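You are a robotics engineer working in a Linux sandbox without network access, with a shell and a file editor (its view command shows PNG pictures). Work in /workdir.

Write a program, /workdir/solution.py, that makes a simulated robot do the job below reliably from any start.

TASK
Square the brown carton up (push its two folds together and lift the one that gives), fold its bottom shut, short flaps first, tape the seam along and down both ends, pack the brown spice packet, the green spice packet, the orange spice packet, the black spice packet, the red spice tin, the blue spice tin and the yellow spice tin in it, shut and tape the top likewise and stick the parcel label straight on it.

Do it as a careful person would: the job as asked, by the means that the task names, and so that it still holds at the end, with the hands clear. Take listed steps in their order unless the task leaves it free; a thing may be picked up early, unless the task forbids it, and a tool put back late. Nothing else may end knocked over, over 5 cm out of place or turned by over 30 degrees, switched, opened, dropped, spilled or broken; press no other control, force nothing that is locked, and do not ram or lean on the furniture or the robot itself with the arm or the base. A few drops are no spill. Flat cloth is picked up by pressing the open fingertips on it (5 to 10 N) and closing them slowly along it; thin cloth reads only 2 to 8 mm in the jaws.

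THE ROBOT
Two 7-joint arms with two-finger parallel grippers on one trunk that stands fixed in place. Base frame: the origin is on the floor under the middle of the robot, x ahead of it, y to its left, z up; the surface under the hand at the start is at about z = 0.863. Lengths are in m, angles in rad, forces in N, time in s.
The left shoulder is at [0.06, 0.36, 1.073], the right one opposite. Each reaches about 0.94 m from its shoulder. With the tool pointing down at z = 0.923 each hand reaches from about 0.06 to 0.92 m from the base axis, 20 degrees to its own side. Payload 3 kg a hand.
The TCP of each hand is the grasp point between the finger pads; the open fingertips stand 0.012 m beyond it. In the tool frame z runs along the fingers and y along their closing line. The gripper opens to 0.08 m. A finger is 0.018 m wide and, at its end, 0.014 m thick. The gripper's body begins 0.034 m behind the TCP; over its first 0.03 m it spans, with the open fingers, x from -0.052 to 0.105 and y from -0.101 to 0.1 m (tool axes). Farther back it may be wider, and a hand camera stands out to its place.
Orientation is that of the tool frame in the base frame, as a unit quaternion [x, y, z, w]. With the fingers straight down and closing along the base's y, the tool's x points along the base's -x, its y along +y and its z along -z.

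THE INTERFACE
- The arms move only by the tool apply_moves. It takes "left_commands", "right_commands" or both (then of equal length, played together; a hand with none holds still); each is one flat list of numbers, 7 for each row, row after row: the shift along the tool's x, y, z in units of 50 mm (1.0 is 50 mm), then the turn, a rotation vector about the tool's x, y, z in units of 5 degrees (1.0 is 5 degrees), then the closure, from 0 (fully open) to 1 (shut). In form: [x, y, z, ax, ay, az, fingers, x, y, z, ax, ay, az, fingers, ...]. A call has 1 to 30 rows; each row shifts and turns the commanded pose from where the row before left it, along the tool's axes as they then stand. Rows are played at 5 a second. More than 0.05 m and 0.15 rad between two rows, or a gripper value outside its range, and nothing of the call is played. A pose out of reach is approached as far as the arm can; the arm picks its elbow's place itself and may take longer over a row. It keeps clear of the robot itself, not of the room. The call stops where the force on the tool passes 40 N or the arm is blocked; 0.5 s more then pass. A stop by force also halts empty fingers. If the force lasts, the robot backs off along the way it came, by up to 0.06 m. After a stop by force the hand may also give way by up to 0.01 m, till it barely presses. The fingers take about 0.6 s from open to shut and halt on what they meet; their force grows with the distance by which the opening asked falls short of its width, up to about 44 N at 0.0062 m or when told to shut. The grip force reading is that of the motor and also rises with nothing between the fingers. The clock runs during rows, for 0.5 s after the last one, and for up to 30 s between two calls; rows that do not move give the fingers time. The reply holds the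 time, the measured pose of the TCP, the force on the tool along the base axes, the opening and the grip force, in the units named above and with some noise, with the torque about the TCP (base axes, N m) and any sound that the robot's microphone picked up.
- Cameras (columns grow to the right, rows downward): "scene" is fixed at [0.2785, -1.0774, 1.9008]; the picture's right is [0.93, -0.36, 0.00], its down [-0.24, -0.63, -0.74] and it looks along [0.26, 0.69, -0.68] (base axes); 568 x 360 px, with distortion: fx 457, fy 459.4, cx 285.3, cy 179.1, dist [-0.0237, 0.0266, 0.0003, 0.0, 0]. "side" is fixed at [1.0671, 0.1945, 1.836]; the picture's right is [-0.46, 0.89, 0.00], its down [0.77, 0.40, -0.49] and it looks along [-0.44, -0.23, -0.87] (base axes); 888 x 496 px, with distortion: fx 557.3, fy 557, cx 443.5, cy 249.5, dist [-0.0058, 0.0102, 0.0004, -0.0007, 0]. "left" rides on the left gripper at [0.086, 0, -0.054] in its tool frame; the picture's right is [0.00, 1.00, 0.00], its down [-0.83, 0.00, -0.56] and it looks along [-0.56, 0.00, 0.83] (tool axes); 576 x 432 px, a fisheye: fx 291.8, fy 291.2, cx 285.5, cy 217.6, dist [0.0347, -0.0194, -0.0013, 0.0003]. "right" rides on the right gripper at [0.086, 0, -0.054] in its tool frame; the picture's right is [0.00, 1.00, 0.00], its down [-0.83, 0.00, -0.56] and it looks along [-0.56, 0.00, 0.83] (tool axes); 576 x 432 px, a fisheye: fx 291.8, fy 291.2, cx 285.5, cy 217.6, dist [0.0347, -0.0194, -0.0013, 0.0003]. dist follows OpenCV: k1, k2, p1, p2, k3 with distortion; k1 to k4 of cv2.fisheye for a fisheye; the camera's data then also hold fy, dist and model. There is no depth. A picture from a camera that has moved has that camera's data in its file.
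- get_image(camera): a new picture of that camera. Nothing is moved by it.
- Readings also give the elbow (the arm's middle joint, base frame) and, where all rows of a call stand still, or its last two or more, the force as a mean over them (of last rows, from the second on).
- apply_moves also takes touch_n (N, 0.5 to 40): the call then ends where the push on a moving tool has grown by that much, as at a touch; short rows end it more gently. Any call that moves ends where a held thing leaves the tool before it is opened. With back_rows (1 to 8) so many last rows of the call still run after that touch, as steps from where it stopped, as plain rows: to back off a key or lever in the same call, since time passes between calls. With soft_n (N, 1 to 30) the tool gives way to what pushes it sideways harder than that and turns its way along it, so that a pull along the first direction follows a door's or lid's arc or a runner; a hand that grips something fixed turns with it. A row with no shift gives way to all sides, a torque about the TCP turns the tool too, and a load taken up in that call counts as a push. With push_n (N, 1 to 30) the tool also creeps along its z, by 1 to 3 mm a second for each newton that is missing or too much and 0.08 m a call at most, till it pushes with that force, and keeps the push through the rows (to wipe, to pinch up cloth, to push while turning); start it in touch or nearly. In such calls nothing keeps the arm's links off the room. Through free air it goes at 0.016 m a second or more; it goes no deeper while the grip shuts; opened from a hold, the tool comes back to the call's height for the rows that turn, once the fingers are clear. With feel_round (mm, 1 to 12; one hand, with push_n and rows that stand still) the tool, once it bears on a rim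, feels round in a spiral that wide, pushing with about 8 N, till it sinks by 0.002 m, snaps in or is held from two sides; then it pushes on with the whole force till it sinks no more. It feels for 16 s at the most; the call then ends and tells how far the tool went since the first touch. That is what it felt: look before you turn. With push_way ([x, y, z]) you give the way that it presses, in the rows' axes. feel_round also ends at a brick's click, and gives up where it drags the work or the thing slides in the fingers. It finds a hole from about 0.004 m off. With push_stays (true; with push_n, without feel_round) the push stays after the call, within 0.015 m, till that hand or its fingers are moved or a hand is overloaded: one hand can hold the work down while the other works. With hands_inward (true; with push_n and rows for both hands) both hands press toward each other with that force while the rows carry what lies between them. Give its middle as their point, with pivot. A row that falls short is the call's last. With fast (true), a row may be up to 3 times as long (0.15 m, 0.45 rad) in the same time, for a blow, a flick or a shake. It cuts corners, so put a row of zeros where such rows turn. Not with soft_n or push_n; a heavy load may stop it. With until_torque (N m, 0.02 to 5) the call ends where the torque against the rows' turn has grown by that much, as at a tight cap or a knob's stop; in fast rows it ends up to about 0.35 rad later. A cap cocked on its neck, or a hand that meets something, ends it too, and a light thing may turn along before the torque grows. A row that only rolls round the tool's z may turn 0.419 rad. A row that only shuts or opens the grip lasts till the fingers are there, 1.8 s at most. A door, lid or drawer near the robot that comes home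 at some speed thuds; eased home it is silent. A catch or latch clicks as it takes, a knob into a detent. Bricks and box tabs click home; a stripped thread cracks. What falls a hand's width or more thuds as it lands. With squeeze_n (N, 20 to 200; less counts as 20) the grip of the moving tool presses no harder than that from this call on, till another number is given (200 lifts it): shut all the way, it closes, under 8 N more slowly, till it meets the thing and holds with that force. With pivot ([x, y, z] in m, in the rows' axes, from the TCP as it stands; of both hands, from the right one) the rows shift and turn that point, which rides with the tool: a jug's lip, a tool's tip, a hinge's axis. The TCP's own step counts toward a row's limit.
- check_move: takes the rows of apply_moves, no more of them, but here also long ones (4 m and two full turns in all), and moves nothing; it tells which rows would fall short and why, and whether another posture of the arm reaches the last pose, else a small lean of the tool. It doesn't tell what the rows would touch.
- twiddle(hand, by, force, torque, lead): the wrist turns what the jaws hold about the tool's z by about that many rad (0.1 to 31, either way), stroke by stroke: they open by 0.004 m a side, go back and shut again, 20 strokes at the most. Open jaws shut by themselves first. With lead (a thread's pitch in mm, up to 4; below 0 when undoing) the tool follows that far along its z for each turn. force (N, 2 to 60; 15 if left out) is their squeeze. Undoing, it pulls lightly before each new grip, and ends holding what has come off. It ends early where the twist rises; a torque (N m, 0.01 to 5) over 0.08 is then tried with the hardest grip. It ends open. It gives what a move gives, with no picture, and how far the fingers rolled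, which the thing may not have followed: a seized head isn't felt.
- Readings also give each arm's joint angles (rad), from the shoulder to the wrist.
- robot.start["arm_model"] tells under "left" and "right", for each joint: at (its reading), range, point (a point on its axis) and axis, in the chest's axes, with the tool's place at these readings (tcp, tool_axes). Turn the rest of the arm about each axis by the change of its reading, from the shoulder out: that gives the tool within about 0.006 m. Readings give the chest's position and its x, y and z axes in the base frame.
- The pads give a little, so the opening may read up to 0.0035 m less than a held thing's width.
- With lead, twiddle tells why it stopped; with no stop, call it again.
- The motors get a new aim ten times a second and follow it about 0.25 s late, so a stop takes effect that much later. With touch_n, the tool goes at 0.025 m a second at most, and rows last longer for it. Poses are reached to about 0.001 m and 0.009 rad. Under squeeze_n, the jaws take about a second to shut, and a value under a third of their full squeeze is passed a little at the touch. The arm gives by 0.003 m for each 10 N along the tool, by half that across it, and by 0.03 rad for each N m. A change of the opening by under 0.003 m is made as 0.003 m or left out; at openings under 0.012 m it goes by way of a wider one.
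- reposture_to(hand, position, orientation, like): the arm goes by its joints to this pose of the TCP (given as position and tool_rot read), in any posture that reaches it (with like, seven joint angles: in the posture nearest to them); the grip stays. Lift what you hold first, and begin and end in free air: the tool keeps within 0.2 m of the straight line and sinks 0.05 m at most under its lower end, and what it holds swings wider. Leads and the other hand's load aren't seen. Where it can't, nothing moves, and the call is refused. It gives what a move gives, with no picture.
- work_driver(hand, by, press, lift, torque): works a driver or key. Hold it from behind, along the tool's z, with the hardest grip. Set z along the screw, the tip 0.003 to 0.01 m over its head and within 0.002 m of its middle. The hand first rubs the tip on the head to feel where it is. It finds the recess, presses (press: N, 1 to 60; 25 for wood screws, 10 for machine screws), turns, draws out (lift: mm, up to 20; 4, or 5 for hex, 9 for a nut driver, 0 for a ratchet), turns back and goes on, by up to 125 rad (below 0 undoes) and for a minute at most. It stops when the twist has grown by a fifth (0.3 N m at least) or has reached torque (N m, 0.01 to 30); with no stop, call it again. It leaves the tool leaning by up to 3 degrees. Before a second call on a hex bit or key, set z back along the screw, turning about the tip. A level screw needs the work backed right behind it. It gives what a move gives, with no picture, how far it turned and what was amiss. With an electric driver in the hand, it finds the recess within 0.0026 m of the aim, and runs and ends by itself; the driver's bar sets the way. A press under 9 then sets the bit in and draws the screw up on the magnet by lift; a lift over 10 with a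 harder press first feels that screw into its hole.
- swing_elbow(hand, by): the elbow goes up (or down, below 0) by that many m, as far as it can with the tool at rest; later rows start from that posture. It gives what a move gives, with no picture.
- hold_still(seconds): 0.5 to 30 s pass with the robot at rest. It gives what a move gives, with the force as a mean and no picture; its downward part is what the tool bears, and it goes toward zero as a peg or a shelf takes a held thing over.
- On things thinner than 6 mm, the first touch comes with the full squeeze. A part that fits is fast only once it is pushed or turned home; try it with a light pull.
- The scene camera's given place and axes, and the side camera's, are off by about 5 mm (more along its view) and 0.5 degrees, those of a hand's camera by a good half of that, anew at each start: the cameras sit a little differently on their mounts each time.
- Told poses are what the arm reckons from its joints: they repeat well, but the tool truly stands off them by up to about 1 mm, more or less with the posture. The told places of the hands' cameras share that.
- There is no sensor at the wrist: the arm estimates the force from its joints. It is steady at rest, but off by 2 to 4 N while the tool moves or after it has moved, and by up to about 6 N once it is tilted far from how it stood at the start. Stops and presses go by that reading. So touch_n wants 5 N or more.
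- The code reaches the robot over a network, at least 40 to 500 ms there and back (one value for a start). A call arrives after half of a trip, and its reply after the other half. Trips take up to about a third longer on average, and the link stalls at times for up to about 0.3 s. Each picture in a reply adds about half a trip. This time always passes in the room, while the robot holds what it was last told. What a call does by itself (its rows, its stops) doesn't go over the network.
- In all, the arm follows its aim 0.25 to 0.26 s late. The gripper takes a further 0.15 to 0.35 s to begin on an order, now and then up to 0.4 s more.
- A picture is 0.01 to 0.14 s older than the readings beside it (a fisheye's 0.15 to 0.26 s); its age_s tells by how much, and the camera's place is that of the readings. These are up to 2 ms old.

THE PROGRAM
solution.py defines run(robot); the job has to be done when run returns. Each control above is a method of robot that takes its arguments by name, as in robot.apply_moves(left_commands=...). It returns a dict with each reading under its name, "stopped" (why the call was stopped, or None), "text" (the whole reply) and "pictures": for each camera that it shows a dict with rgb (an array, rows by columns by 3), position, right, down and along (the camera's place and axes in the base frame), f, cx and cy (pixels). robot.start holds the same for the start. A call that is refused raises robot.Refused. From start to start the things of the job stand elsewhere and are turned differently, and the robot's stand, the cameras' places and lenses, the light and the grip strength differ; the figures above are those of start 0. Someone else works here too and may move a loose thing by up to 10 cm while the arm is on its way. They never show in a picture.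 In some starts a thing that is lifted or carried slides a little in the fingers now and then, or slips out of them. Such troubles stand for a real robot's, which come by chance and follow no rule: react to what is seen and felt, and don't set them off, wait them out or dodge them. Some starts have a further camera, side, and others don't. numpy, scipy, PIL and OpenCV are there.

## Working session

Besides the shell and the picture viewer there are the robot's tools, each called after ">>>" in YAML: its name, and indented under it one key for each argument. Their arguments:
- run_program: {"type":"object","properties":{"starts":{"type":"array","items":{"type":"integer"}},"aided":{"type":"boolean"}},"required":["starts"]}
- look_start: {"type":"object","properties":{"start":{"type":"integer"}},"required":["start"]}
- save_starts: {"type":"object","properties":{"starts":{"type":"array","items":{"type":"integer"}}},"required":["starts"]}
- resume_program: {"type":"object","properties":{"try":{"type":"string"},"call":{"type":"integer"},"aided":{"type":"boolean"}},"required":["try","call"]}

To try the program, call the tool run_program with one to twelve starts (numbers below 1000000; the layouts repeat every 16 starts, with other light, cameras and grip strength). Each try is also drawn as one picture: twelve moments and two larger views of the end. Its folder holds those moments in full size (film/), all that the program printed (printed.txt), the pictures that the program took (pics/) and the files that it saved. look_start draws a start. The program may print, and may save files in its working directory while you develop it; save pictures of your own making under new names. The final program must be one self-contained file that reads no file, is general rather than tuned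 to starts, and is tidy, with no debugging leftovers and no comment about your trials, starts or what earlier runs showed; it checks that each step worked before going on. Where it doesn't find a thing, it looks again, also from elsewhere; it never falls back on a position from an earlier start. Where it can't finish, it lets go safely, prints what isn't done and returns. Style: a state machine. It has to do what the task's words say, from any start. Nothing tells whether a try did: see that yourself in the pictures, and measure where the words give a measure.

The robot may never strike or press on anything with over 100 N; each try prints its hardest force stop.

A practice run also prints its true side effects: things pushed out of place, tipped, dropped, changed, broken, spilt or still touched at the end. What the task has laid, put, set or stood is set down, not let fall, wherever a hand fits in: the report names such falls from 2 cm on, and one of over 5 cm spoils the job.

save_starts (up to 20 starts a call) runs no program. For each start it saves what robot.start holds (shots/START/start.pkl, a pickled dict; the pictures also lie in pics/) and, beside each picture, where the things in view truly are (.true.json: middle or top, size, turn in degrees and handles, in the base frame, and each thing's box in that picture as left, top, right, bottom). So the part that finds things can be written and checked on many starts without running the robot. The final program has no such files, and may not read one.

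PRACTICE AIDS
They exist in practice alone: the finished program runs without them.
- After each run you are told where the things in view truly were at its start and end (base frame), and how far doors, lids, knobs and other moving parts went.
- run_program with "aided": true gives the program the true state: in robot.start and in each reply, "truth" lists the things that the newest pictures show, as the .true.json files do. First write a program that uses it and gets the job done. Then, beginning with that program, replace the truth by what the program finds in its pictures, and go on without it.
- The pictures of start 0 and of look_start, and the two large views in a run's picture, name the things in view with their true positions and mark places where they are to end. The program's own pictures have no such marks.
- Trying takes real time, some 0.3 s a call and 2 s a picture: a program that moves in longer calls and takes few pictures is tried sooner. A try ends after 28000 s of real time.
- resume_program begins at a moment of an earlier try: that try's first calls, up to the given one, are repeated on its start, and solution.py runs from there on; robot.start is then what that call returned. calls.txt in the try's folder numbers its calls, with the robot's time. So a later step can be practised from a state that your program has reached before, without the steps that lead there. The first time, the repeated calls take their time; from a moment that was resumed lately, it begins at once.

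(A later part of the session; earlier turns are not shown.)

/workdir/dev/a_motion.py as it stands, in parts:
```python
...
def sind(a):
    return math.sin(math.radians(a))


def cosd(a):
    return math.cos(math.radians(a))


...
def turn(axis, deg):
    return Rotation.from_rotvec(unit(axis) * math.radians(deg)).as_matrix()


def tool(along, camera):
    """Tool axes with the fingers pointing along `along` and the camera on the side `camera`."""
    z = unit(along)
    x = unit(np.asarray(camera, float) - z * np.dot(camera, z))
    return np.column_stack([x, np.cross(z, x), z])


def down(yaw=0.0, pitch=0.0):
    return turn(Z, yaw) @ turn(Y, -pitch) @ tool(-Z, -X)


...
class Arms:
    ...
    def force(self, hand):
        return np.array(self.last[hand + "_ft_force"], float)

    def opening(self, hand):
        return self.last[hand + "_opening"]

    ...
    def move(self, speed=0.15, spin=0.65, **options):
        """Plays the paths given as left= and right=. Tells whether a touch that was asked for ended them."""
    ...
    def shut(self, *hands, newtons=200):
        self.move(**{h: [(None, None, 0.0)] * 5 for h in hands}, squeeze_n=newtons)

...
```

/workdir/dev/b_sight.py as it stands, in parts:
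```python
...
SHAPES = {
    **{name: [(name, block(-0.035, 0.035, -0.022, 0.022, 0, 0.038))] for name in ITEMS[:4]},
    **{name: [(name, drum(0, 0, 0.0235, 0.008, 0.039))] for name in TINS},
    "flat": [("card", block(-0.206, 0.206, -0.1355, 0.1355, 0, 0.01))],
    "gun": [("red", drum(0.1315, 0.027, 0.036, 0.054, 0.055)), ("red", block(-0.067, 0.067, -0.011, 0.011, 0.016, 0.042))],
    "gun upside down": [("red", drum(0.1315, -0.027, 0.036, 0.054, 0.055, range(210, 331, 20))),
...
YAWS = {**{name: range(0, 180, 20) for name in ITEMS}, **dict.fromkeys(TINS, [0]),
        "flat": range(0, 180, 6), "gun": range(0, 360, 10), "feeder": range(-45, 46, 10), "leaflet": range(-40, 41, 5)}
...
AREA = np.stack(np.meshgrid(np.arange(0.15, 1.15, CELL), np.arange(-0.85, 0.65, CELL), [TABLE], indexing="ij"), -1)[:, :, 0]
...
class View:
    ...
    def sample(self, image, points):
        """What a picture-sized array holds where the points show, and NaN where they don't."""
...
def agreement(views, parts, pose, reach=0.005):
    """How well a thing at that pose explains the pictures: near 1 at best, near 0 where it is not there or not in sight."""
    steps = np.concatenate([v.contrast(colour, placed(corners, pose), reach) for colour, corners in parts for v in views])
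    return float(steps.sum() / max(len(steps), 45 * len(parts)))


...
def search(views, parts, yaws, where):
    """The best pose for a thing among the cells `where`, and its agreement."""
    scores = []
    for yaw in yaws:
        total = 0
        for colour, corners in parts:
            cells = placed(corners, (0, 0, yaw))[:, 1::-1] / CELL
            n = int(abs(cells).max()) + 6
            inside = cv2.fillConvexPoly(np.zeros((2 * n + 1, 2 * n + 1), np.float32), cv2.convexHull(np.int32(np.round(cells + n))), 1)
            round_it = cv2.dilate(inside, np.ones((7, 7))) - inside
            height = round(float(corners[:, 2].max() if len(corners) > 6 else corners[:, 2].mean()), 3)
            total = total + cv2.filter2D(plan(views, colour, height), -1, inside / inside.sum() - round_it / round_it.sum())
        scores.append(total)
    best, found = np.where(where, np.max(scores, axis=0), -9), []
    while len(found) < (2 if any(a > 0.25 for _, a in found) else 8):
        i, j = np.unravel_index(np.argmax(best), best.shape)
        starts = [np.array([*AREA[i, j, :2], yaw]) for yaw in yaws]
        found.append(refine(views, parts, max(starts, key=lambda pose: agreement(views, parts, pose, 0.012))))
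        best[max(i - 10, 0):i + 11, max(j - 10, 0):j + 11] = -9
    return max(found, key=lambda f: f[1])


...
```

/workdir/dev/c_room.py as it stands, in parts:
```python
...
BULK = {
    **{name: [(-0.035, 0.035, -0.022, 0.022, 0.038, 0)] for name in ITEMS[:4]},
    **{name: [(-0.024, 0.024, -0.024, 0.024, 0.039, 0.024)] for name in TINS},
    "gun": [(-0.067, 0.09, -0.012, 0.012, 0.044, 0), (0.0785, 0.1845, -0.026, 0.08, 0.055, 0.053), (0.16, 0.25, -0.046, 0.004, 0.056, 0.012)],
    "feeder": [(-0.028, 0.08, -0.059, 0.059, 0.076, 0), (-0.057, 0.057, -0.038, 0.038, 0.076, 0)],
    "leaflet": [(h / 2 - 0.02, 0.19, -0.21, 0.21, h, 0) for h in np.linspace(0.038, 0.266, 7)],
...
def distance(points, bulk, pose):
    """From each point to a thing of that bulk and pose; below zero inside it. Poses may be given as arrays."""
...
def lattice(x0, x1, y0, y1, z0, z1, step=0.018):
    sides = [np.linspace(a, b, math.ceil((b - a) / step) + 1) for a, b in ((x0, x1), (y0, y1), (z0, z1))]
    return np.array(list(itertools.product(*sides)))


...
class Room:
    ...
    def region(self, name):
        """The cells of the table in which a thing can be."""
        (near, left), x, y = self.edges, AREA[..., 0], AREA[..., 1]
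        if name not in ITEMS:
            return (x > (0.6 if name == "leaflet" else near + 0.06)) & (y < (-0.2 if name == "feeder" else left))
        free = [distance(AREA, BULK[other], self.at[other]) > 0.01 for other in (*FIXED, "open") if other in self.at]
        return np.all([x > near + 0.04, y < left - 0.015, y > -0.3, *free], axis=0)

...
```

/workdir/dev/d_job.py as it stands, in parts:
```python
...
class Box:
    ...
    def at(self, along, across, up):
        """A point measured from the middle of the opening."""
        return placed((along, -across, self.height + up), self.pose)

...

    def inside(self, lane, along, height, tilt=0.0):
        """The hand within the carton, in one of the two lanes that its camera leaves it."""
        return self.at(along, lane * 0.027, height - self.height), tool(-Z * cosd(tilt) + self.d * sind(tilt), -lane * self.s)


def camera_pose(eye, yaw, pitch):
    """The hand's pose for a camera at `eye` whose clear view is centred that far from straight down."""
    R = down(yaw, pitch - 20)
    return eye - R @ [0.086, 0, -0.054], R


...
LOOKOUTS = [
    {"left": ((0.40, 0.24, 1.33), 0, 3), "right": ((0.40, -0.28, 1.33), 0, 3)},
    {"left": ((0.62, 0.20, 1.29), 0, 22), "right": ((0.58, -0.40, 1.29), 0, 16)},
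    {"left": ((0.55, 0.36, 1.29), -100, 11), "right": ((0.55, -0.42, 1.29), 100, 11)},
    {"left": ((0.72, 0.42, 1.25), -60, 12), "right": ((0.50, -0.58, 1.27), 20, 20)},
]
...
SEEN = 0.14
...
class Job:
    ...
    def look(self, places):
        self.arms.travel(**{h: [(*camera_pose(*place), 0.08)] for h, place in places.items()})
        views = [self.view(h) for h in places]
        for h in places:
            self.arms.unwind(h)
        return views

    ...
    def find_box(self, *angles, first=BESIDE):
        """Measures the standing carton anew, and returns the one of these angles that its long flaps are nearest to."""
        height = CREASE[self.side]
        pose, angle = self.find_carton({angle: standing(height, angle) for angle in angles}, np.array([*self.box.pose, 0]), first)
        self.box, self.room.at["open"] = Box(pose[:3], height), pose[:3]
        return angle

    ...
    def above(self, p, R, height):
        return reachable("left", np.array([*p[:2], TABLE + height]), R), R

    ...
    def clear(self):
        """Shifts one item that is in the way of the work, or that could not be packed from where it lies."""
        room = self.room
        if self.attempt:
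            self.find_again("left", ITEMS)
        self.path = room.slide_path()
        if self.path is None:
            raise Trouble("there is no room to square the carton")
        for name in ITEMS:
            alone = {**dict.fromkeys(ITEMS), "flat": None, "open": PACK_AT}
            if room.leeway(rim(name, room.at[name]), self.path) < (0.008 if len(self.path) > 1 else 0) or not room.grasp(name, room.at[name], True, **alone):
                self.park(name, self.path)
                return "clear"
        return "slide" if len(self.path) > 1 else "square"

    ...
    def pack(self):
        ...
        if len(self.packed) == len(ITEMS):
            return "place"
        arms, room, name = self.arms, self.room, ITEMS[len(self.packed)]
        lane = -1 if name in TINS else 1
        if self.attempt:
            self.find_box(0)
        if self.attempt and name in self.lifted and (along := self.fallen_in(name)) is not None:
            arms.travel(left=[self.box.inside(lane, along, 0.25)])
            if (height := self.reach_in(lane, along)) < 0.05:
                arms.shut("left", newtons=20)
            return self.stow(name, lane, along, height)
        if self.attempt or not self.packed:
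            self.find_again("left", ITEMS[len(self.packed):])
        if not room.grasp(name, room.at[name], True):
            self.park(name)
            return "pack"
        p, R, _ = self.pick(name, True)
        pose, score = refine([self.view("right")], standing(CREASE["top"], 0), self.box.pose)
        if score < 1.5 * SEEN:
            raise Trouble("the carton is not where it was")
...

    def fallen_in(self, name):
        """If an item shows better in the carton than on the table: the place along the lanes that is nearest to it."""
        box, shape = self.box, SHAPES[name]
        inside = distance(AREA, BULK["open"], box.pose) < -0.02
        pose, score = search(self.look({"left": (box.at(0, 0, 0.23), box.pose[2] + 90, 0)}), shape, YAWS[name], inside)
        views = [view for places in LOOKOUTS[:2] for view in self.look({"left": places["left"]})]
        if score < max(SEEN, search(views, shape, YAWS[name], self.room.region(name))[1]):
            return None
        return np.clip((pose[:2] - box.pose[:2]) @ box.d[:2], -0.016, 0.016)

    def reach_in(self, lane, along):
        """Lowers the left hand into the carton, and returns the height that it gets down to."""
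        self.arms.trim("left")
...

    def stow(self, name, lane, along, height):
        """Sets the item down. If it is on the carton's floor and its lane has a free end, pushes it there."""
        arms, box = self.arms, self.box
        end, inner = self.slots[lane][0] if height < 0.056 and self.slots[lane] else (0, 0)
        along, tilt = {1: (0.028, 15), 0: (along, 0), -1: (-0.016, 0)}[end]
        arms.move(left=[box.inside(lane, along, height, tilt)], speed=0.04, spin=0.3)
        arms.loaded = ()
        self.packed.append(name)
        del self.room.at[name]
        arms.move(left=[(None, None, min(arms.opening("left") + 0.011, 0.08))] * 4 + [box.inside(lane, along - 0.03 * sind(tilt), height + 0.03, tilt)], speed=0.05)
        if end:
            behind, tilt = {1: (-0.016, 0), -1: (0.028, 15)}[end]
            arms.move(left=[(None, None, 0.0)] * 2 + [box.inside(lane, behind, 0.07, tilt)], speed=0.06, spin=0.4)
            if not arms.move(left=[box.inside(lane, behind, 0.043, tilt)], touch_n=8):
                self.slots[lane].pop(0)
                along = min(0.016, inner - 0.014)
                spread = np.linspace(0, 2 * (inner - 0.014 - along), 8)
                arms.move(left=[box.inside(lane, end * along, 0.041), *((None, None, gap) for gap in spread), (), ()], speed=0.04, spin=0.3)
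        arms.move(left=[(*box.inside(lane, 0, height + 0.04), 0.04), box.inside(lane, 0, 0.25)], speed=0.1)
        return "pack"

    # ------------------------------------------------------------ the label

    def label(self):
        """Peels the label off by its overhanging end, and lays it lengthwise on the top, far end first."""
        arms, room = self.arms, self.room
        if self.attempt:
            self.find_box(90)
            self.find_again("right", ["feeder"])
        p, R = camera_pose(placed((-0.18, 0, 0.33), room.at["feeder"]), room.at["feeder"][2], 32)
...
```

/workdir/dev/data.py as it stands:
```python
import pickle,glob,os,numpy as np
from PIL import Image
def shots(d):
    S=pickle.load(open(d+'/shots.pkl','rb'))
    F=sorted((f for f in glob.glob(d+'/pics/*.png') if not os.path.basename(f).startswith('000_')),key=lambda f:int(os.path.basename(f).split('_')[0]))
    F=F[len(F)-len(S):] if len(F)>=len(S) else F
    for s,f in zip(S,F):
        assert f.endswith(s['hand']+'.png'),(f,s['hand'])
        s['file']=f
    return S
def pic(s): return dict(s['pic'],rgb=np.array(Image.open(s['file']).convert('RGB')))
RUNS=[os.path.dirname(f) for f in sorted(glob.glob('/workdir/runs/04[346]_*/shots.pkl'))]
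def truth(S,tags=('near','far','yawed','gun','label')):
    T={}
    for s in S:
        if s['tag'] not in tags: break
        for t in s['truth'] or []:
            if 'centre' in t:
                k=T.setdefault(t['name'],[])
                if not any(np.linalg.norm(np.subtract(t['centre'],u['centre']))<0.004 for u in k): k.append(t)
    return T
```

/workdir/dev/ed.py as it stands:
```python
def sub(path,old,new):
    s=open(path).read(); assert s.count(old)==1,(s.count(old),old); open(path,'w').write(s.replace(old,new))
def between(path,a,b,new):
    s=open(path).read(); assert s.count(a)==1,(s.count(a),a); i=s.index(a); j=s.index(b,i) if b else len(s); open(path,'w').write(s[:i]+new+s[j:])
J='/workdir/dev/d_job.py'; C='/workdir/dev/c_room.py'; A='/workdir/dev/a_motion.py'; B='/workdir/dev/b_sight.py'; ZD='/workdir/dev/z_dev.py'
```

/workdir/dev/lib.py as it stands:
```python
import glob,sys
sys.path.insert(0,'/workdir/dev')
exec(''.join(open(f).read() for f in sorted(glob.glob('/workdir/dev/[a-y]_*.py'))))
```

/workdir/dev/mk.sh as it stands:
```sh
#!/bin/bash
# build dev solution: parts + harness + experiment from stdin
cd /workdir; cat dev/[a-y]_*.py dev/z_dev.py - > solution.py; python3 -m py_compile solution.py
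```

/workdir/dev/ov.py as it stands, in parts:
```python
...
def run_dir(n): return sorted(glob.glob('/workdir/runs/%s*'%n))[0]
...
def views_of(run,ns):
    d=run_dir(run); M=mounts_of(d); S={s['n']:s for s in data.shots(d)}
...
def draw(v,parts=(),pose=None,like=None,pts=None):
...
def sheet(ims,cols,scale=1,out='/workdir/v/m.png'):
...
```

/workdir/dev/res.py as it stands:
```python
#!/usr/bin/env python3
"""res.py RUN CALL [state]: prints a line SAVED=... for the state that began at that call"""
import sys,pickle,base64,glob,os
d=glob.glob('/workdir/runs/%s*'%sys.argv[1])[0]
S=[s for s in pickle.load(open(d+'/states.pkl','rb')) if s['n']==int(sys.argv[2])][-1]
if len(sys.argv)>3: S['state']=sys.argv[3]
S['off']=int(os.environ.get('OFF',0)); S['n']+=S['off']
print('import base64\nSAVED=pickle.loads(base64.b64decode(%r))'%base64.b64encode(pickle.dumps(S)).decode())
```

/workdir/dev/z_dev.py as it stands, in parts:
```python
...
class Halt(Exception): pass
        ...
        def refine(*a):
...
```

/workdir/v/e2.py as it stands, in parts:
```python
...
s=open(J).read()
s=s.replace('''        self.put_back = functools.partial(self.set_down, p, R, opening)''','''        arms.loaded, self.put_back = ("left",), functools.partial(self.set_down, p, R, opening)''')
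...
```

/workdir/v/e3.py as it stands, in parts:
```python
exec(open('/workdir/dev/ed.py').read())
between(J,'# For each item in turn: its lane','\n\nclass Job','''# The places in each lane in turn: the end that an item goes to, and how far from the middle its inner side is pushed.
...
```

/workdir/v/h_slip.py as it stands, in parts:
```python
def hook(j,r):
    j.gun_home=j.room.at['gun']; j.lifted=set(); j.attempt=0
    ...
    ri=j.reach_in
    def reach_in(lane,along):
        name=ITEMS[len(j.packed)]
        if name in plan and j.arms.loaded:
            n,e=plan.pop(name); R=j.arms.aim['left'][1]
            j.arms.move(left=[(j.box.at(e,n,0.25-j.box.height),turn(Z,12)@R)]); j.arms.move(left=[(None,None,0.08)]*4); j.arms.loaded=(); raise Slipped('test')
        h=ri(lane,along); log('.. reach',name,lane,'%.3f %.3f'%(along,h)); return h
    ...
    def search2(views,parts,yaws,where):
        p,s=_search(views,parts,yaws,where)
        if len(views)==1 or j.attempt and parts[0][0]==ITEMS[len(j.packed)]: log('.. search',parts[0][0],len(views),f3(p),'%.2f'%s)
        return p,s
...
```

```bash
cd /workdir; sed 's/ [a-z]*=[-0-9.]*//g; s/ y[-0-9]* t[0-9]*//' runs/078_start27/log.txt | awk '/^#/{if($0~/img/)next} {print}' | cut -c1-150 | sed -n '8,75p'; python3 - <<'E'
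exec(open('/workdir/dev/ov.py').read())
d=run_dir('078'); S=data.shots(d); print([(s['n']) for s in S if s['hand']=='left' and abs(s['pic']['position'][2]-1.196)<0.01 and abs(s['pic']['position'][1]+0.05)<0.03])
E
```

```text
#165  t420 L(0.7203,0.4406,0.9293) F(-0.1,1.0,0.9) o0.0619 C(0.469,-0.118,0.915)  
#166  t422 L(0.7201,0.4406,0.8892) F(-0.2,0.3,0.7) o0.0619 C(0.469,-0.118,0.915)  
.. brown moved (1,0,1) score 0.63
#168  t425 L(0.7200,0.4406,0.8890) F(0.0,0.6,0.6) o0.0432 C(0.469,-0.118,0.915)  
#169  t427 L(0.7198,0.4406,0.9686) F(0.2,1.0,-0.3) o0.0432 C(0.469,-0.118,0.915)  
#171  t429 L(0.7189,0.4410,1.1133) F(0.2,0.7,-0.9) o0.0432 C(0.469,-0.118,0.915)  
#172  t433 L(0.5344,-0.0296,1.1131) F(-0.1,-0.3,-0.8) o0.0432 C(0.469,-0.118,0.915)  
#173  t434 L(0.5459,-0.0145,1.1131) F(-0.3,0.8,0.0) o0.0432 C(0.469,-0.118,0.915)  
#174  t436 L(0.5457,-0.0148,1.1135) F(-0.1,0.7,0.7) o0.0801 C(0.467,-0.119,0.915)  
!! pack: test
#176  t439 L(0.5455,-0.0143,1.1541) F(-0.7,2.1,-0.4) o0.0801 C(0.467,-0.119,0.915)  
#177  t441 R(0.5305,-0.2243,1.3494) F(-0.3,-0.3,-0.9) o0.0798 C(0.467,-0.119,0.915)  
#178  t442 L(0.5456,-0.0143,1.1538) F(-0.4,2.2,-0.3) o0.0801 C(0.467,-0.119,0.915)  
#179  t443 R(0.5303,-0.2241,1.3495) F(-0.5,-0.2,-1.0) o0.0798 C(0.467,-0.119,0.915)  
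== pack (top, try 1) @179
#180  t448 L(0.5297,0.2093,1.3131) F(0.4,0.6,0.6) o0.0801 R(0.5308,-0.2091,1.3130) F(-0.7,-1.6,0.0) o0.0798 C(0.467,-0.119,0.915)  
-- carton (0.519,-0.051,142.844,-0.056) key 0 err(-1,-2,-0.2)
#183  t451 L(0.4818,-0.0969,1.1186) F(-0.3,2.9,0.6) o0.0801 C(0.467,-0.119,0.915)  left hand out of reach, approached as far as the arm can: row 10 (r
.. search brown 1 (0.527,-0.024,38.962) 0.62
#185  t456 L(0.4636,0.2456,1.2528) F(-0.6,-0.4,0.6) o0.0801 C(0.467,-0.119,0.915)  
#187  t459 L(0.7056,0.2070,1.2394) F(-0.3,1.2,0.3) o0.0801 C(0.467,-0.119,0.915)  
.. search brown 2 (0.761,0.310,120.352) 0.13
#189  t463 L(0.5272,-0.0196,1.1146) F(0.0,1.4,0.6) o0.0801 C(0.467,-0.119,0.915)  
#190  t464 L(0.5270,-0.0237,1.1127) F(0.0,1.1,0.0) o0.0801 C(0.467,-0.119,0.915)  
#191  t466 L(0.5269,-0.0240,1.0332) F(0.1,0.3,0.1) o0.0801 C(0.467,-0.119,0.915)  
#192  t472 L(0.5272,-0.0237,0.9042) F(-0.1,1.1,-0.5) o0.0801 C(0.467,-0.119,0.915)  
.. reach brown 1 0.010 0.041
#193  t475 L(0.5272,-0.0235,0.9042) F(-0.3,1.0,-0.5) o0.0447 C(0.467,-0.119,0.915)  
#194  t476 L(0.5473,-0.0391,0.9037) F(-0.8,1.3,0.6) o0.0445 C(0.470,-0.120,0.915)  
#195  t479 L(0.5475,-0.0392,0.9344) F(-0.4,1.0,-0.1) o0.0554 C(0.470,-0.120,0.915)  
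#196  t483 L(0.5128,-0.0124,0.9328) F(-0.6,1.7,-0.2) o0.0000 C(0.470,-0.120,0.915)  
#197  t484 L(0.5128,-0.0123,0.9060) F(-1.0,1.0,0.1) o0.0000 C(0.470,-0.120,0.915)  
#198  t499 L(0.5498,-0.0415,0.9193) F(-4.5,3.6,25.1) o0.0788 C(0.491,-0.137,0.916)  heard: crack
#199  t502 L(0.5351,-0.0295,1.1133) F(0.1,0.8,-0.6) o0.0398 C(0.481,-0.127,0.916)  
== pack (top, try 0) @199
#200  t508 L(0.4743,0.4411,0.9706) F(-0.6,0.7,0.4) o0.0629 C(0.481,-0.127,0.916)  
.. green moved (1,2,1) score 0.78
#202  t509 L(0.4763,0.4422,0.9293) F(0.4,1.0,0.1) o0.0629 C(0.481,-0.127,0.916)  
#203  t512 L(0.4769,0.4428,0.8890) F(-1.3,0.1,1.5) o0.0629 C(0.481,-0.127,0.916)  
.. green moved (0,0,0) score 0.67
#205  t515 L(0.4769,0.4429,0.8894) F(-1.2,0.2,1.6) o0.0432 C(0.481,-0.127,0.916)  
#206  t516 L(0.4768,0.4429,0.9689) F(-0.8,0.8,-0.3) o0.0432 C(0.481,-0.127,0.916)  
#208  t518 L(0.4765,0.4423,1.1138) F(0.1,0.5,-1.3) o0.0432 C(0.481,-0.127,0.916)  
#209  t522 L(0.5354,0.0549,1.1120) F(0.0,0.3,0.1) o0.0226 C(0.481,-0.128,0.916) STOP:stopped in row 11 (left hand): the held thing left the tool; the 
!! pack: the held thing has slipped out
#211  t524 L(0.5351,0.0550,1.1521) F(-0.2,1.7,-0.2) o0.0380 C(0.481,-0.128,0.916)  
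#212  t526 R(0.5303,-0.2249,1.3502) F(-1.3,-1.1,0.4) o0.0798 C(0.481,-0.128,0.916)  
#213  t528 L(0.5351,0.0549,1.1519) F(-0.4,1.7,-0.2) o0.0380 C(0.481,-0.128,0.916)  
#214  t528 R(0.5303,-0.2248,1.3499) F(-1.2,-1.1,0.6) o0.0798 C(0.481,-0.128,0.916)  
== pack (top, try 1) @214
#215  t533 L(0.5303,0.2099,1.3117) F(-0.1,0.8,0.0) o0.0780 R(0.5300,-0.2091,1.3129) F(0.0,-1.6,0.0) o0.0798 C(0.481,-0.128,0.916)  
-- carton (0.535,-0.062,141.039,-0.210) key 0 err(-1,-2,0.0)
#218  t537 L(0.4964,-0.1017,1.1212) F(-0.4,1.9,0.6) o0.0780 C(0.481,-0.128,0.916)  left hand out of reach, approached as far as the arm can: row 10 (r
.. search green 1 (0.529,-0.023,142.211) 0.00
#220  t542 L(0.4614,0.2512,1.2517) F(-0.9,0.5,-0.3) o0.0780 C(0.481,-0.128,0.916)  
#222  t545 L(0.7039,0.2151,1.2375) F(0.1,1.0,-0.7) o0.0780 C(0.481,-0.128,0.916)  
.. search green 2 (0.531,0.106,37.328) 0.57
#224  t548 L(0.4620,0.2506,1.2510) F(-0.6,0.3,0.5) o0.0780 C(0.481,-0.128,0.916)  
#226  t551 L(0.7040,0.2148,1.2369) F(-1.8,0.9,-0.6) o0.0780 C(0.481,-0.128,0.916)  
.. search green 2 (0.532,0.106,36.294) 0.57
.. found green(0.532,0.106,36.294) 
#228  t560 L(0.5669,0.1405,0.9641) F(-0.2,0.2,-0.1) o0.0608 C(0.481,-0.128,0.916)  
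#229  t561 L(0.5668,0.1406,0.9643) F(-0.2,0.2,-0.1) o0.0608 C(0.481,-0.128,0.916)  
.. green moved (0,-1,-0) score 0.80
#231  t563 L(0.5597,0.1251,0.9271) F(-0.5,-0.6,0.8) o0.0608 C(0.481,-0.128,0.916)  
#232  t565 L(0.5481,0.1171,0.8891) F(1.0,0.7,0.5) o0.0608 C(0.481,-0.128,0.916)  
.. green moved (-1,-1,-0) score 0.64
#234  t568 L(0.5483,0.1171,0.8900) F(0.5,0.5,0.7) o0.0432 C(0.481,-0.128,0.916)  
[184, 219, 278, 311, 331, 352, 372, 392]
```

```bash
cd /workdir; grep -E '^#183' runs/078_start27/log.txt | cut -c150-520; grep -E '^(\.\. (search|reach|found)|==|!!)' runs/078_start27/log.txt | tail -n +13 | head -36 | cut -c1-100; python3 - <<'E'
exec(open('/workdir/dev/ov.py').read())
d=run_dir('078'); S={s['n']:s for s in data.shots(d)}
for n in (184,219,278,311):
    print(n,[(t['name'][6:],np.round(t['centre'],4).tolist(),t['yaw'],t.get('tilt')) for t in S[n]['truth'] if 'spice' in t['name'] and t['centre'][1]<0.05])
V=views_of('078',[184,219,278,311])
sheet([draw(v)[120:400,100:480] for v in V],2,1.5)
E
```

```text
 out of reach, approached as far as the arm can: row 10 (row 10: the arm would meet the other arm; short by 0.005 m and 0.017 rad)
.. search green 2 (0.532,0.106,36.294) 0.57
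.. found green(0.532,0.106,36.294) 
== pack (top, try 0) @239
.. reach green 1 0.000 0.071
== pack (top, try 0) @255
!! pack: test
== pack (top, try 1) @272
.. search orange 1 (0.579,-0.025,63.447) 0.27
.. search orange 2 (1.139,0.143,68.373) 0.17
.. reach orange 1 -0.011 0.064
== pack (top, try 0) @289
!! pack: test
== pack (top, try 1) @306
.. search black 1 (0.588,-0.004,58.709) 0.14
.. search black 2 (0.562,0.540,182.386) 0.19
.. search black 2 (0.346,0.533,2.564) 0.19
.. found black(0.346,0.533,2.564) 
!! pack: not where it was: black
== pack (top, try 2) @326
.. search black 1 (0.501,-0.103,141.289) 0.15
.. search black 2 (0.347,0.533,2.475) 0.19
.. search black 2 (0.391,0.535,181.612) 0.18
.. found black(0.391,0.535,181.612) 
!! pack: not where it was: black
== pack (top, try 3) @346
.. search black 1 (0.441,-0.057,144.342) 0.15
.. search black 2 (0.347,0.533,2.090) 0.19
.. search black 2 (0.539,0.539,2.348) 0.19
.. found black(0.539,0.539,2.348) 
!! pack: not where it was: black
== pack (top, try 4) @367
.. search black 1 (0.588,-0.004,59.133) 0.14
.. search black 2 (0.389,0.534,181.558) 0.18
.. search black 2 (0.409,0.536,181.561) 0.19
.. found black(0.409,0.536,181.561) 
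!! pack: not where it was: black
184 [('packet', [0.526, -0.023, 0.888], 39.0, 176)]
219 [('packet', [0.574, -0.06, 0.889], 51.0, 100)]
278 [('packet', [0.574, -0.06, 0.889], 51.0, 98), ('packet', [0.543, -0.022, 0.89], -128.0, 84), ('packet', [0.57, -0.036, 0.931], 63.0, 5)]
311 [('packet', [0.575, -0.06, 0.89], 51.0, 96), ('packet', [0.543, -0.022, 0.89], -128.0, 84), ('packet', [0.569, -0.038, 0.93], 62.0, 1), ('packet', [0.557, -0.03, 0.969], -119.0, 1)]
```

View /workdir/v/m.png

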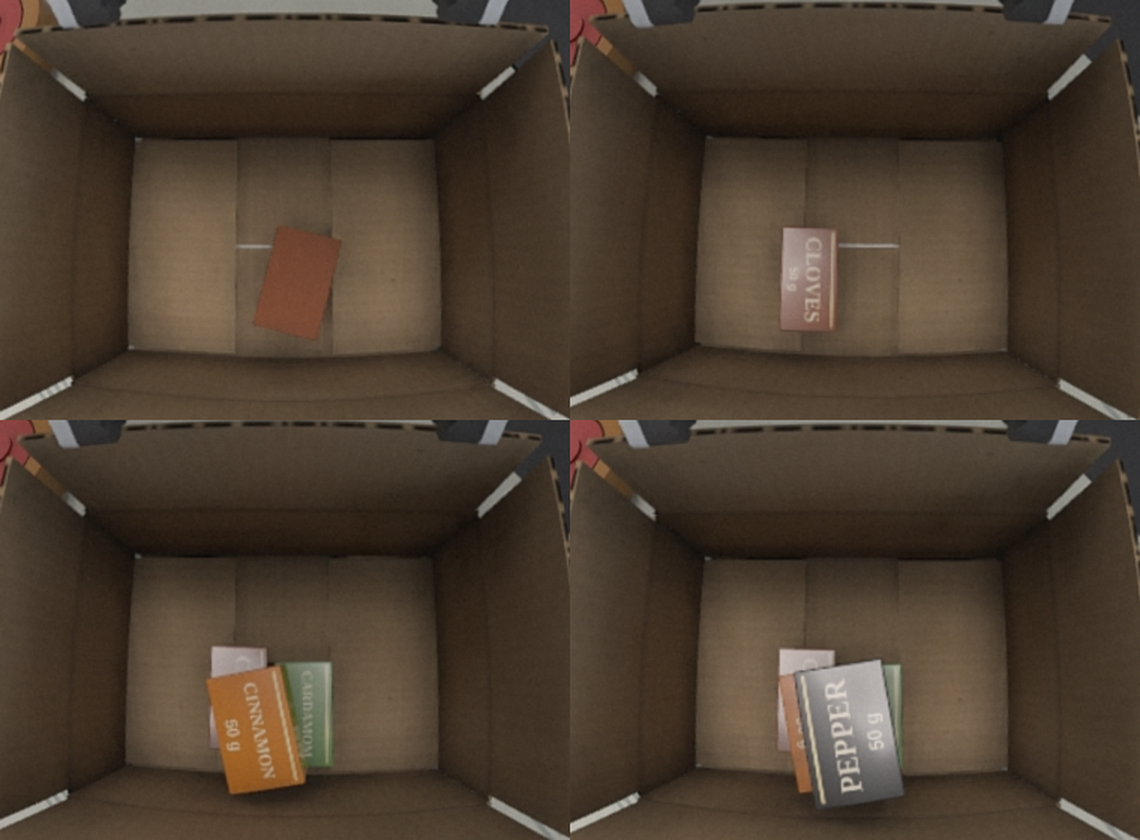

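```bash
cd /workdir
python3 - <<'E'
exec(open('/workdir/dev/ov.py').read())
import json
for d in sorted(glob.glob('runs/07[12]*')):
    R=[json.loads(l) for l in open(d+'/readings.txt')]
    P=[r for r in R if r['tag']=='pack' and r['left_position'][2]<0.93 and abs(r['left_position'][1]+0.05)<0.06]
    print(d[5:],'fz',[round(r['left_ft_force'][2]) for r in P if r['left_ft_force'][2]>2.5],'z',sorted({round(r['left_position'][2],3) for r in P})[-2:])
    last={}
    for s in data.shots(d):
        T=s['truth'] or []
        c=[t for t in T if t['name']=='brown carton inside']
        if s['tag'] in('pack','place') and c:
            c=c[0]; C=np.array(c.get('top',c.get('centre'))); dd=turn(Z,c['yaw'])@X; dd=dd*np.sign(dd[1]+1e-3) if abs(dd[1])>.3 else -dd*np.sign(dd[0])
            I=[(t['name'][6],round((t['centre']-C)@dd*1e3),round((t['centre']-C)@np.cross(dd,Z)*1e3),t.get('tilt')) for t in T if 'spice' in t['name'] and np.linalg.norm((t['centre']-C)[:2])<0.125]
            if len(I)>=len(last): last=I
    print('   ',last)
E
```

```text
071_start23 fz [] z [0.906, 0.907]
    [('p', -88, 45, 0), ('p', 94, 47, 0), ('p', 49, 42, 0), ('p', -14, 41, 5), ('t', -92, -26, 0), ('t', 88, -22, 0), ('t', -2, -24, 0)]
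072_start16 fz [] z [0.906, 0.907]
    [('p', -89, 43, 0), ('p', 93, 47, 0), ('p', 47, 41, 0), ('p', -13, 39, 5), ('t', -94, -26, 0), ('t', 89, -30, 0), ('t', -2, -29, 0)]
072_start17 fz [] z [0.906, 0.907]
    [('p', -85, 45, 0), ('p', 94, 42, 0), ('p', 50, 40, 0), ('p', -13, 37, 5), ('t', -91, -25, 0), ('t', 91, -28, 0), ('t', -1, -27, 0)]
072_start19 fz [] z [0.906, 0.907]
    [('p', -88, 45, 0), ('p', 94, 46, 0), ('p', 48, 45, 0), ('p', -14, 41, 5), ('t', -94, -27, 0), ('t', 89, -28, 0), ('t', -2, -26, 0)]
072_start21 fz [] z [0.906, 0.907]
    [('p', -89, 46, 0), ('p', 92, 46, 0), ('p', 47, 43, 0), ('p', -13, 41, 5), ('t', -92, -25, 0), ('t', 90, -28, 0), ('t', -2, -28, 0)]
072_start22 fz [3] z [0.906, 0.907]
    [('p', -88, 45, 0), ('p', 92, 47, 0), ('p', 49, 41, 0), ('p', -14, 39, 5), ('t', -92, -30, 0), ('t', 91, -25, 0), ('t', -1, -28, 0)]
072_start24 fz [] z []
    []
072_start27 fz [] z [0.906, 0.907]
    [('p', -91, 41, 0), ('p', 92, 43, 0), ('p', 49, 38, 0)]
072_start30 fz [] z []
    []
```

```bash
cd /workdir; cat > v/e4.py <<'E'
exec(open('/workdir/dev/ed.py').read())
between(J,'    def inside(self, lane','\n\ndef camera_pose','''    def inside(self, lane, along, height):
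        """The hand within the carton, in one of the two lanes that its camera leaves it. Leaning gets it farther along."""
        tilt = np.interp(along, [0.016, 0.028], [0, 15])
        return self.at(along, lane * 0.027, height - self.height), tool(-Z * cosd(tilt) + self.d * sind(tilt), -lane * self.s)
''')
sub(J,'''            if (height := self.reach_in(lane, along)) < 0.05:
                arms.shut("left", newtons=20)
            return self.stow(name, lane, along, height)
''','''            if (height := self.reach_in(lane, along)) < 0.045:
                arms.shut("left", newtons=20)
            arms.move(left=[self.box.inside(lane, along, height + 0.01)], speed=0.03)
            return self.stow(name, lane, along, height + 0.01, 0.03 < arms.opening("left") < 0.055)
''')
sub(J,'''                return self.stow(name, lane, along, height)
''','''                return self.stow(name, lane, along, height, height < 0.056)
''')
between(J,'    def fallen_in(self','    def reach_in','''    def fallen_in(self, name):
        """If an item shows better in the carton than on the table: the place along the lanes that is nearest to it."""
        box, [(colour, corners)] = self.box, SHAPES[name]
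        views = [view for along in (0.07, -0.07) for view in self.look({"left": (box.at(along, 0.045, 0.23), box.pose[2] + 90, 0)})]
        inside = distance(AREA, BULK["open"], box.pose) < -0.02
        pose, score = max((search(views, [(colour, corners + layer * Z)], YAWS[name], inside) for layer in (0.006, 0.045)), key=lambda fit: fit[1])
        views = [view for places in LOOKOUTS[:2] for view in self.look({"left": places["left"]})]
        if score < max(SEEN, search(views, SHAPES[name], YAWS[name], self.room.region(name))[1]):
            return None
        return np.clip((pose[:2] - box.pose[:2]) @ box.d[:2], -0.016, 0.016)

''')
between(J,'    def stow(self','    # ------------------------------------------------------------ the label','''    def stow(self, name, lane, along, height, on_floor):
        """Sets the item down. One that is to go to an end must lie on the short flap there, or it would catch on its edge."""
        arms, box = self.arms, self.box
        end, inner = self.slots[lane][0] if on_floor and self.slots[lane] else (0, 0)
        p, R = box.inside(lane, {1: 0.028, 0: along, -1: -0.019}[end], height)
        arms.move(left=[(p, R)], speed=0.04, spin=0.3)
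        arms.loaded = ()
        self.packed.append(name)
        del self.room.at[name]
        arms.move(left=[(None, None, min(arms.opening("left") + 0.011, 0.08))] * 4 + [(p - 0.03 * R[:, 2],)], speed=0.05)
        if end and self.push(lane, end, inner):
            self.slots[lane].pop(0)
        arms.move(left=[(*box.inside(lane, 0, height + 0.04), 0.04), box.inside(lane, 0, 0.25)], speed=0.1)
        return "pack"

    def push(self, lane, end, inner):
        """Pushes an item to an end with the back of a finger, bit by bit in case the finger rides up on it."""
        arms, box, behind = self.arms, self.box, {1: -0.016, -1: 0.028}[end]
        arms.move(left=[(None, None, 0.0)] * 2 + [box.inside(lane, behind, 0.07)], speed=0.06, spin=0.4)
        if arms.move(left=[box.inside(lane, behind, 0.043)], touch_n=8):
            return False
        free = arms.force("left")[2]
        for reach in np.arange(inner - 0.014, end * behind + 0.008, -0.008)[::-1]:
            along = min(reach, 0.016)
            arms.move(left=[(*box.inside(lane, end * along, 0.041), 2 * (reach - along))] * 2, speed=0.04, spin=0.4)
            if arms.force("left")[2] - free > 6:
                return False
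        return True

''')
sub(B,'''        found.append(refine(views, parts, max(starts, key=lambda pose: agreement(views, parts, pose, 0.012))))
''','''        pose, score = refine(views, parts, max(starts, key=lambda pose: agreement(views, parts, pose, 0.012)))
        found.append((pose, score * (np.linalg.norm(AREA[where][:, :2] - pose[:2], axis=1).min() < 0.008)))
''')
E
python3 v/e4.py
sed -i "s/plan={.*/plan={'brown':(0.045,0.0),'orange':(0.03,-0.01),'black':(0.03,0.0),'red':(-0.02,0.01),'yellow':(0.035,0.0)}/; s/if len(views)==1 or j.attempt/if j.attempt/; s/parts\[0\]\[0\]==ITEMS\[len(j.packed)\]/parts[0][0]==ITEMS[min(6,len(j.packed))]/" v/h_slip.py
(dev/res.py 072_start27 157; cat v/h_slip.py) | dev/mk.sh
```

```text
(no output)
```

>>> resume_program:
  try: "072_start27"
  call: 157
  aided: true

```text
start 27: the program ran to its end; ended at 518 s after 77 calls; force stops 0; side effects: parcel cloves was dropped, not set down; spice packet was let fall 21 cm into its place; picture: runs/079_start27/film.png
truly, at the start (base frame, m): spice packet middle [0.882, 0.293, 0.882], turned -171.0 degrees; brown carton inside top [0.554, 0.046, 0.951], turned -109.0 degrees; spice packet middle [0.487, 0.441, 0.882], turned -3.0 degrees; spice packet middle [0.762, 0.311, 0.882], turned -59.0 degrees; spice packet middle [0.601, 0.336, 0.882], turned 151.0 degrees; spice tin middle [0.557, 0.252, 0.882], turned -176.0 degrees; spice tin middle [0.495, 0.345, 0.882], turned 33.0 degrees; spice tin middle [0.672, 0.216, 0.882], turned -134.0 degrees; parcel label middle [0.68, -0.49, 0.938], turned -106.0 degrees; brown carton back wall middle [0.541, -0.129, 0.875], turned to 178.0 degrees (shut 90.0, open 0.0); brown carton back bottom flap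 middle [0.452, -0.099, 0.875], turned to 0.0 degrees (shut 90.0, open 0.0); brown carton right wall middle [0.529, -0.163, 0.868], turned to 2.0 degrees (shut 90.0, open 0.0); brown carton right bottom flap middle [0.444, -0.133, 0.868], turned to -0.0 degrees (shut 90.0, open 0.0); brown carton back top flap middle [0.63, -0.159, 0.875], turned to 0.0 degrees (shut 90.0, open 0.0); brown carton right top flap middle [0.615, -0.191, 0.868], turned to -0.0 degrees (shut 90.0, open 0.0); brown carton front bottom flap middle [0.507, 0.062, 0.865], turned to 0.0 degrees (shut 90.0, open 0.0)
truly, at the end (base frame, m): brown carton middle [0.467, -0.118, 0.915], turned 143.0 degrees; spice packet middle [0.53, -0.02, 0.886], turned 42.0 degrees; brown carton inside top [0.519, -0.049, 0.871], turned 143.0 degrees; spice packet middle [0.487, 0.441, 0.882], turned -3.0 degrees; spice packet middle [0.762, 0.311, 0.882], turned -59.0 degrees; spice packet middle [0.601, 0.336, 0.882], turned 151.0 degrees; spice tin middle [0.557, 0.252, 0.882], turned -176.0 degrees; spice tin middle [0.495, 0.345, 0.882], turned 33.0 degrees; spice tin middle [0.605, 0.452, 0.882], turned -127.0 degrees; parcel label middle [0.68, -0.49, 0.938], turned -106.0 degrees; brown carton front top flap middle [0.468, -0.117, 1.009], turned to 1.3 degrees (shut 90.0, open 0.0); brown carton left top flap middle [0.616, -0.121, 1.005], turned to 0.1 degrees (shut 90.0, open 0.0); brown carton back top flap middle [0.57, 0.021, 1.009], turned to 0.6 degrees (shut 90.0, open 0.0); brown carton right top flap middle [0.421, 0.024, 1.005], turned to 0.2 degrees (shut 90.0, open 0.0); brown carton left wall middle [0.617, -0.121, 0.915], turned to 89.9 degrees (shut 90.0, open 0.0); brown carton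 back wall middle [0.57, 0.021, 0.915], turned to 90.1 degrees (shut 90.0, open 0.0)
truly, parts that move: brown carton back wall turns from 90 (shut) to 0 (open) degrees: 178 at the start, 90.1 to 178 on the way, 90.1 at the end; brown carton back bottom flap turns from 90 (shut) to 0 (open) degrees: 0 at the start, 0 to 0 on the way, 0 at the end; brown carton right wall turns from 90 (shut) to 0 (open) degrees: 2 at the start, 2 to 89.9 on the way, 89.9 at the end; brown carton right bottom flap turns from 90 (shut) to 0 (open) degrees: -0 at the start, -0 to -0 on the way, -0 at the end; brown carton back top flap turns from 90 (shut) to 0 (open) degrees: 0 at the start, 0 to 1.5 on the way, 0.6 at the end; brown carton right top flap turns from 90 (shut) to 0 (open) degrees: -0 at the start, -0 to 0.2 on the way, 0.2 at the end; brown carton front bottom flap turns from 90 (shut) to 0 (open) degrees: 0 at the start, 0 to 0 on the way, 0 at the end; brown carton front top flap turns from 90 (shut) to 0 (open) degrees: 1.4 at the start, 1.3 to 1.4 on the way, 1.3 at the end
pack: test
pack: a pose was out of reach
pack: a pose was out of reach
pack: a pose was out of reach
pack: a pose was out of reach
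pack: a pose was out of reach
Not done: the step 'pack' (top, 0 items packed) and all that follows it.
```

```bash
cd /workdir; sed 's/ [a-z]*=[-0-9.]*//g; s/C([^)]*) y[-0-9]* t[0-9]*//' runs/079_start27/log.txt | grep -B5 -m1 'out of reach$' | cut -c1-300; grep '"n": 18[0-9]' runs/079_start27/readings.txt | python3 -c "
import sys,json
for l in sys.stdin:
    r=json.loads(l); print(r['n'],r['left_joint angles'],r['left_elbow'],r['right_elbow'])"
```

```text
#182 img right 
-- carton (0.518,-0.051,143.149,-0.038) key 0 err(-1,-2,0.1)
#183  t452 L(0.4514,-0.0232,1.1156) F(-0.3,1.7,0.3) o0.0801   
#184 img left 
#185  t454 L(0.5353,-0.0856,1.1147) F(0.8,2.0,-0.3) o0.0801   left hand out of reach, approached as far as the arm can: row 5 (row 5: the arm would meet the other arm; short by 0.035 m and 0.0 rad)
!! pack: a pose was out of reach
180 [0.33, -0.241, -0.143, 1.766, 0.34, 1.536, -1.377] [0.068, 0.3698, 1.3991] [0.0668, -0.359, 1.3998]
183 [0.555, 0.016, 0.332, 1.939, -0.36, 1.293, -1.206] [0.1159, 0.2928, 1.3879] [0.0681, -0.3589, 1.3989]
185 [0.586, 0.358, 0.323, 1.497, -0.456, 1.414, -1.218] [0.1989, 0.236, 1.3421] [0.0681, -0.3589, 1.3989]
187 [0.588, 0.356, 0.323, 1.494, -0.456, 1.419, -1.218] [0.198, 0.236, 1.3421] [0.0681, -0.3589, 1.3989]
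188 [0.588, 0.356, 0.323, 1.494, -0.456, 1.419, -1.218] [0.198, 0.236, 1.3421] [0.0769, -0.3602, 1.3989]
189 [0.593, 0.354, 0.326, 1.433, -0.45, 1.478, -1.241] [0.1971, 0.2361, 1.342] [0.0769, -0.3602, 1.3989]
```

```bash
cd /workdir; cat > v/e5.py <<'E'
exec(open('/workdir/dev/ed.py').read())
sub(J,'''        if self.attempt:
            self.find_box(0)
        if self.attempt and name in self.lifted and (along := self.fallen_in(name)) is not None:
''','''        stray = self.fallen_in(name) if self.attempt and name in self.lifted else None
        if self.attempt:
            self.find_box(0)
        if stray is not None:
            along = np.clip((stray - self.box.pose)[:2] @ self.box.d[:2], -0.016, 0.016)
''')
between(J,'    def fallen_in(self','    def reach_in','''    def fallen_in(self, name):
        """The pose of an item, if it shows better in the carton than on the table."""
        box, [(colour, corners)] = self.box, SHAPES[name]
        outside = search(self.look(LOOKOUTS[0]) + self.look(LOOKOUTS[1]), SHAPES[name], YAWS[name], self.room.region(name))[1]
        views = [view for along in (0.07, -0.07) for view in self.look({"left": (box.at(along, 0.045, 0.23), box.pose[2] + 90, 0)})]
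        inside = distance(AREA, BULK["open"], box.pose) < -0.02
        pose, score = max((search(views, [(colour, corners + layer * Z)], YAWS[name], inside) for layer in (0.006, 0.045)), key=lambda fit: fit[1])
        return pose if score > max(SEEN, outside) else None

''')
E
python3 v/e5.py
(dev/res.py 072_start27 157; cat v/h_slip.py) | dev/mk.sh
```

```text
(no output)
```

>>> resume_program:
  try: "072_start27"
  call: 157
  aided: true

```text
start 27: the program ran to its end; ended at 781 s after 213 calls; force stops 0; side effects: parcel cinnamon was dropped, not set down; spice packet was let fall 22 cm into its place; picture: runs/080_start27/film.png
truly, at the start (base frame, m): spice packet middle [0.882, 0.293, 0.882], turned -171.0 degrees; brown carton inside top [0.554, 0.046, 0.951], turned -109.0 degrees; spice packet middle [0.487, 0.441, 0.882], turned -3.0 degrees; spice packet middle [0.762, 0.311, 0.882], turned -59.0 degrees; spice packet middle [0.601, 0.336, 0.882], turned 151.0 degrees; spice tin middle [0.557, 0.252, 0.882], turned -176.0 degrees; spice tin middle [0.495, 0.345, 0.882], turned 33.0 degrees; spice tin middle [0.672, 0.216, 0.882], turned -134.0 degrees; parcel label middle [0.68, -0.49, 0.938], turned -106.0 degrees; brown carton back wall middle [0.541, -0.129, 0.875], turned to 178.0 degrees (shut 90.0, open 0.0); brown carton back bottom flap middle [0.452, -0.099, 0.875], turned to 0.0 degrees (shut 90.0, open 0.0); brown carton right wall middle [0.529, -0.163, 0.868], turned to 2.0 degrees (shut 90.0, open 0.0); brown carton right bottom flap middle [0.444, -0.133, 0.868], turned to -0.0 degrees (shut 90.0, open 0.0); brown carton back top flap middle [0.63, -0.159, 0.875], turned to 0.0 degrees (shut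 90.0, open 0.0); brown carton right top flap middle [0.615, -0.191, 0.868], turned to -0.0 degrees (shut 90.0, open 0.0); brown carton front bottom flap middle [0.507, 0.062, 0.865], turned to 0.0 degrees (shut 90.0, open 0.0)
truly, at the end (base frame, m): brown carton middle [0.47, -0.121, 0.915], turned 143.0 degrees; spice packet middle [0.613, -0.081, 0.889], turned 54.0 degrees; brown carton inside top [0.523, -0.052, 0.871], turned 143.0 degrees; spice packet middle [0.476, 0.036, 0.889], turned 40.0 degrees; spice packet middle [0.55, -0.026, 0.887], turned 64.0 degrees; spice packet middle [0.601, 0.336, 0.882], turned 151.0 degrees; spice tin middle [0.557, 0.252, 0.882], turned -176.0 degrees; spice tin middle [0.495, 0.345, 0.882], turned 33.0 degrees; spice tin middle [0.605, 0.452, 0.882], turned -127.0 degrees; parcel label middle [0.68, -0.49, 0.938], turned -106.0 degrees; brown carton back top flap middle [0.575, 0.018, 1.009], turned to 0.4 degrees (shut 90.0, open 0.0); brown carton front top flap middle [0.47, -0.121, 1.009], turned to -0.2 degrees (shut 90.0, open 0.0); brown carton left top flap middle [0.621, -0.125, 1.005], turned to -1.5 degrees (shut 90.0, open 0.0); brown carton back wall middle [0.575, 0.018, 0.915], turned to 90.1 degrees (shut 90.0, open 0.0); brown carton right top flap middle [0.426, 0.022, 1.005], turned to 0.2 degrees (shut 90.0, open 0.0); carton leaflet middle [0.943, 0.021, 0.996], turned -75.0 degrees
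truly, parts that move: brown carton back wall turns from 90 (shut) to 0 (open) degrees: 178 at the start, 90.1 to 178 on the way, 90.1 at the end; brown carton back bottom flap turns from 90 (shut) to 0 (open) degrees: 0 at the start, 0 to 90.2 on the way, 90.1 at the end; brown carton right wall turns from 90 (shut) to 0 (open) degrees: 2 at the start, 2 to 89.9 on the way, 89.9 at the end; brown carton right bottom flap turns from 90 (shut) to 0 (open) degrees: -0 at the start, -0 to 89.9 on the way, 89.8 at the end; brown carton back top flap turns from 90 (shut) to 0 (open) degrees: 0 at the start, 0 to 1.5 on the way, 0.4 at the end; brown carton right top flap turns from 90 (shut) to 0 (open) degrees: -0 at the start, -0 to 0.2 on the way, 0.2 at the end; brown carton front bottom flap turns from 90 (shut) to 0 (open) degrees: 0 at the start, 0 to 90.1 on the way, 90.1 at the end; brown carton front top flap turns from 90 (shut) to 0 (open) degrees: 1.4 at the start, -0.2 to 1.4 on the way, -0.2 at the end
pack: test
pack: test
pack: there is no room to shift the orange item
pack: there is no room to shift the orange item
pack: there is no room to shift the orange item
pack: there is no room to shift the orange item
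pack: there is no room to shift the orange item
Not done: the step 'pack' (top, 2 items packed) and all that follows it.
```

```bash
cd /workdir; grep -E '^(\.\. (search|reach|found)|==|!!)' runs/080_start27/log.txt | head -24 | cut -c1-100; python3 - <<'E'
exec(open('/workdir/dev/ov.py').read())
d=run_dir('080'); S=data.shots(d); N=[s['n'] for s in S if s['hand']=='left' and abs(s['pic']['position'][2]-1.196)<0.01 and abs(s['pic']['position'][1])<0.08]; print(N)
V=views_of('080',N[2:4])
sheet([draw(v)[120:400,100:480] for v in V]+[draw(v,like='orange')[120:400,100:480] for v in V],2,1.3)
for v in V:
    for nm,p in (('orange',[0.55,-0.026,0.906]),('brown',[0.613,-0.081,0.908]),('floor',[0.47,-0.05,0.871]),('floor',[0.56,-0.11,0.871])):
        P=np.array(p)+lattice(-.01,.01,-.01,.01,0,0,.005)[None]; print(nm,[round(float(np.nanmedian(v.sample(m,P))),2) for m in (v.hue,v.saturation,v.value)],end=' ')
    print()
E
```

```text
== pack (top, try 0) @158
.. found 
!! pack: test
== pack (top, try 1) @179
.. search brown 4 (0.546,0.255,164.954) 0.07
.. search brown 2 (0.532,-0.024,40.903) 0.57
.. search brown 2 (0.533,-0.022,37.798) 0.22
.. reach brown 1 0.007 0.041
== pack (top, try 0) @213
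.. reach green 1 0.000 0.041
== pack (top, try 0) @240
!! pack: test
== pack (top, try 1) @257
.. search orange 4 (1.027,0.243,82.766) 0.08
.. search orange 2 (0.516,0.006,58.396) 0.08
.. search orange 2 (0.428,0.001,129.934) 0.09
.. search orange 2 (1.135,0.153,66.688) 0.17
.. found orange(1.135,0.153,66.688) 
!! pack: there is no room to shift the orange item
== pack (top, try 2) @279
.. search orange 4 (1.146,0.002,183.757) 0.08
.. search orange 2 (0.516,0.006,58.579) 0.09
.. search orange 2 (0.563,-0.117,142.406) 0.08
.. search orange 2 (1.134,0.153,69.442) 0.16
[187, 189, 265, 267, 288, 290, 311, 313, 333, 335, 356, 358]
orange [8.3, 0.1, 1.27] brown [16.88, 0.51, 0.72] floor [29.24, 0.31, 0.57] floor [29.95, 0.3, 0.72] 
orange [25.58, 0.48, 0.89] brown [16.64, 0.5, 0.54] floor [29.29, 0.31, 0.58] floor [29.68, 0.31, 0.46] 
```

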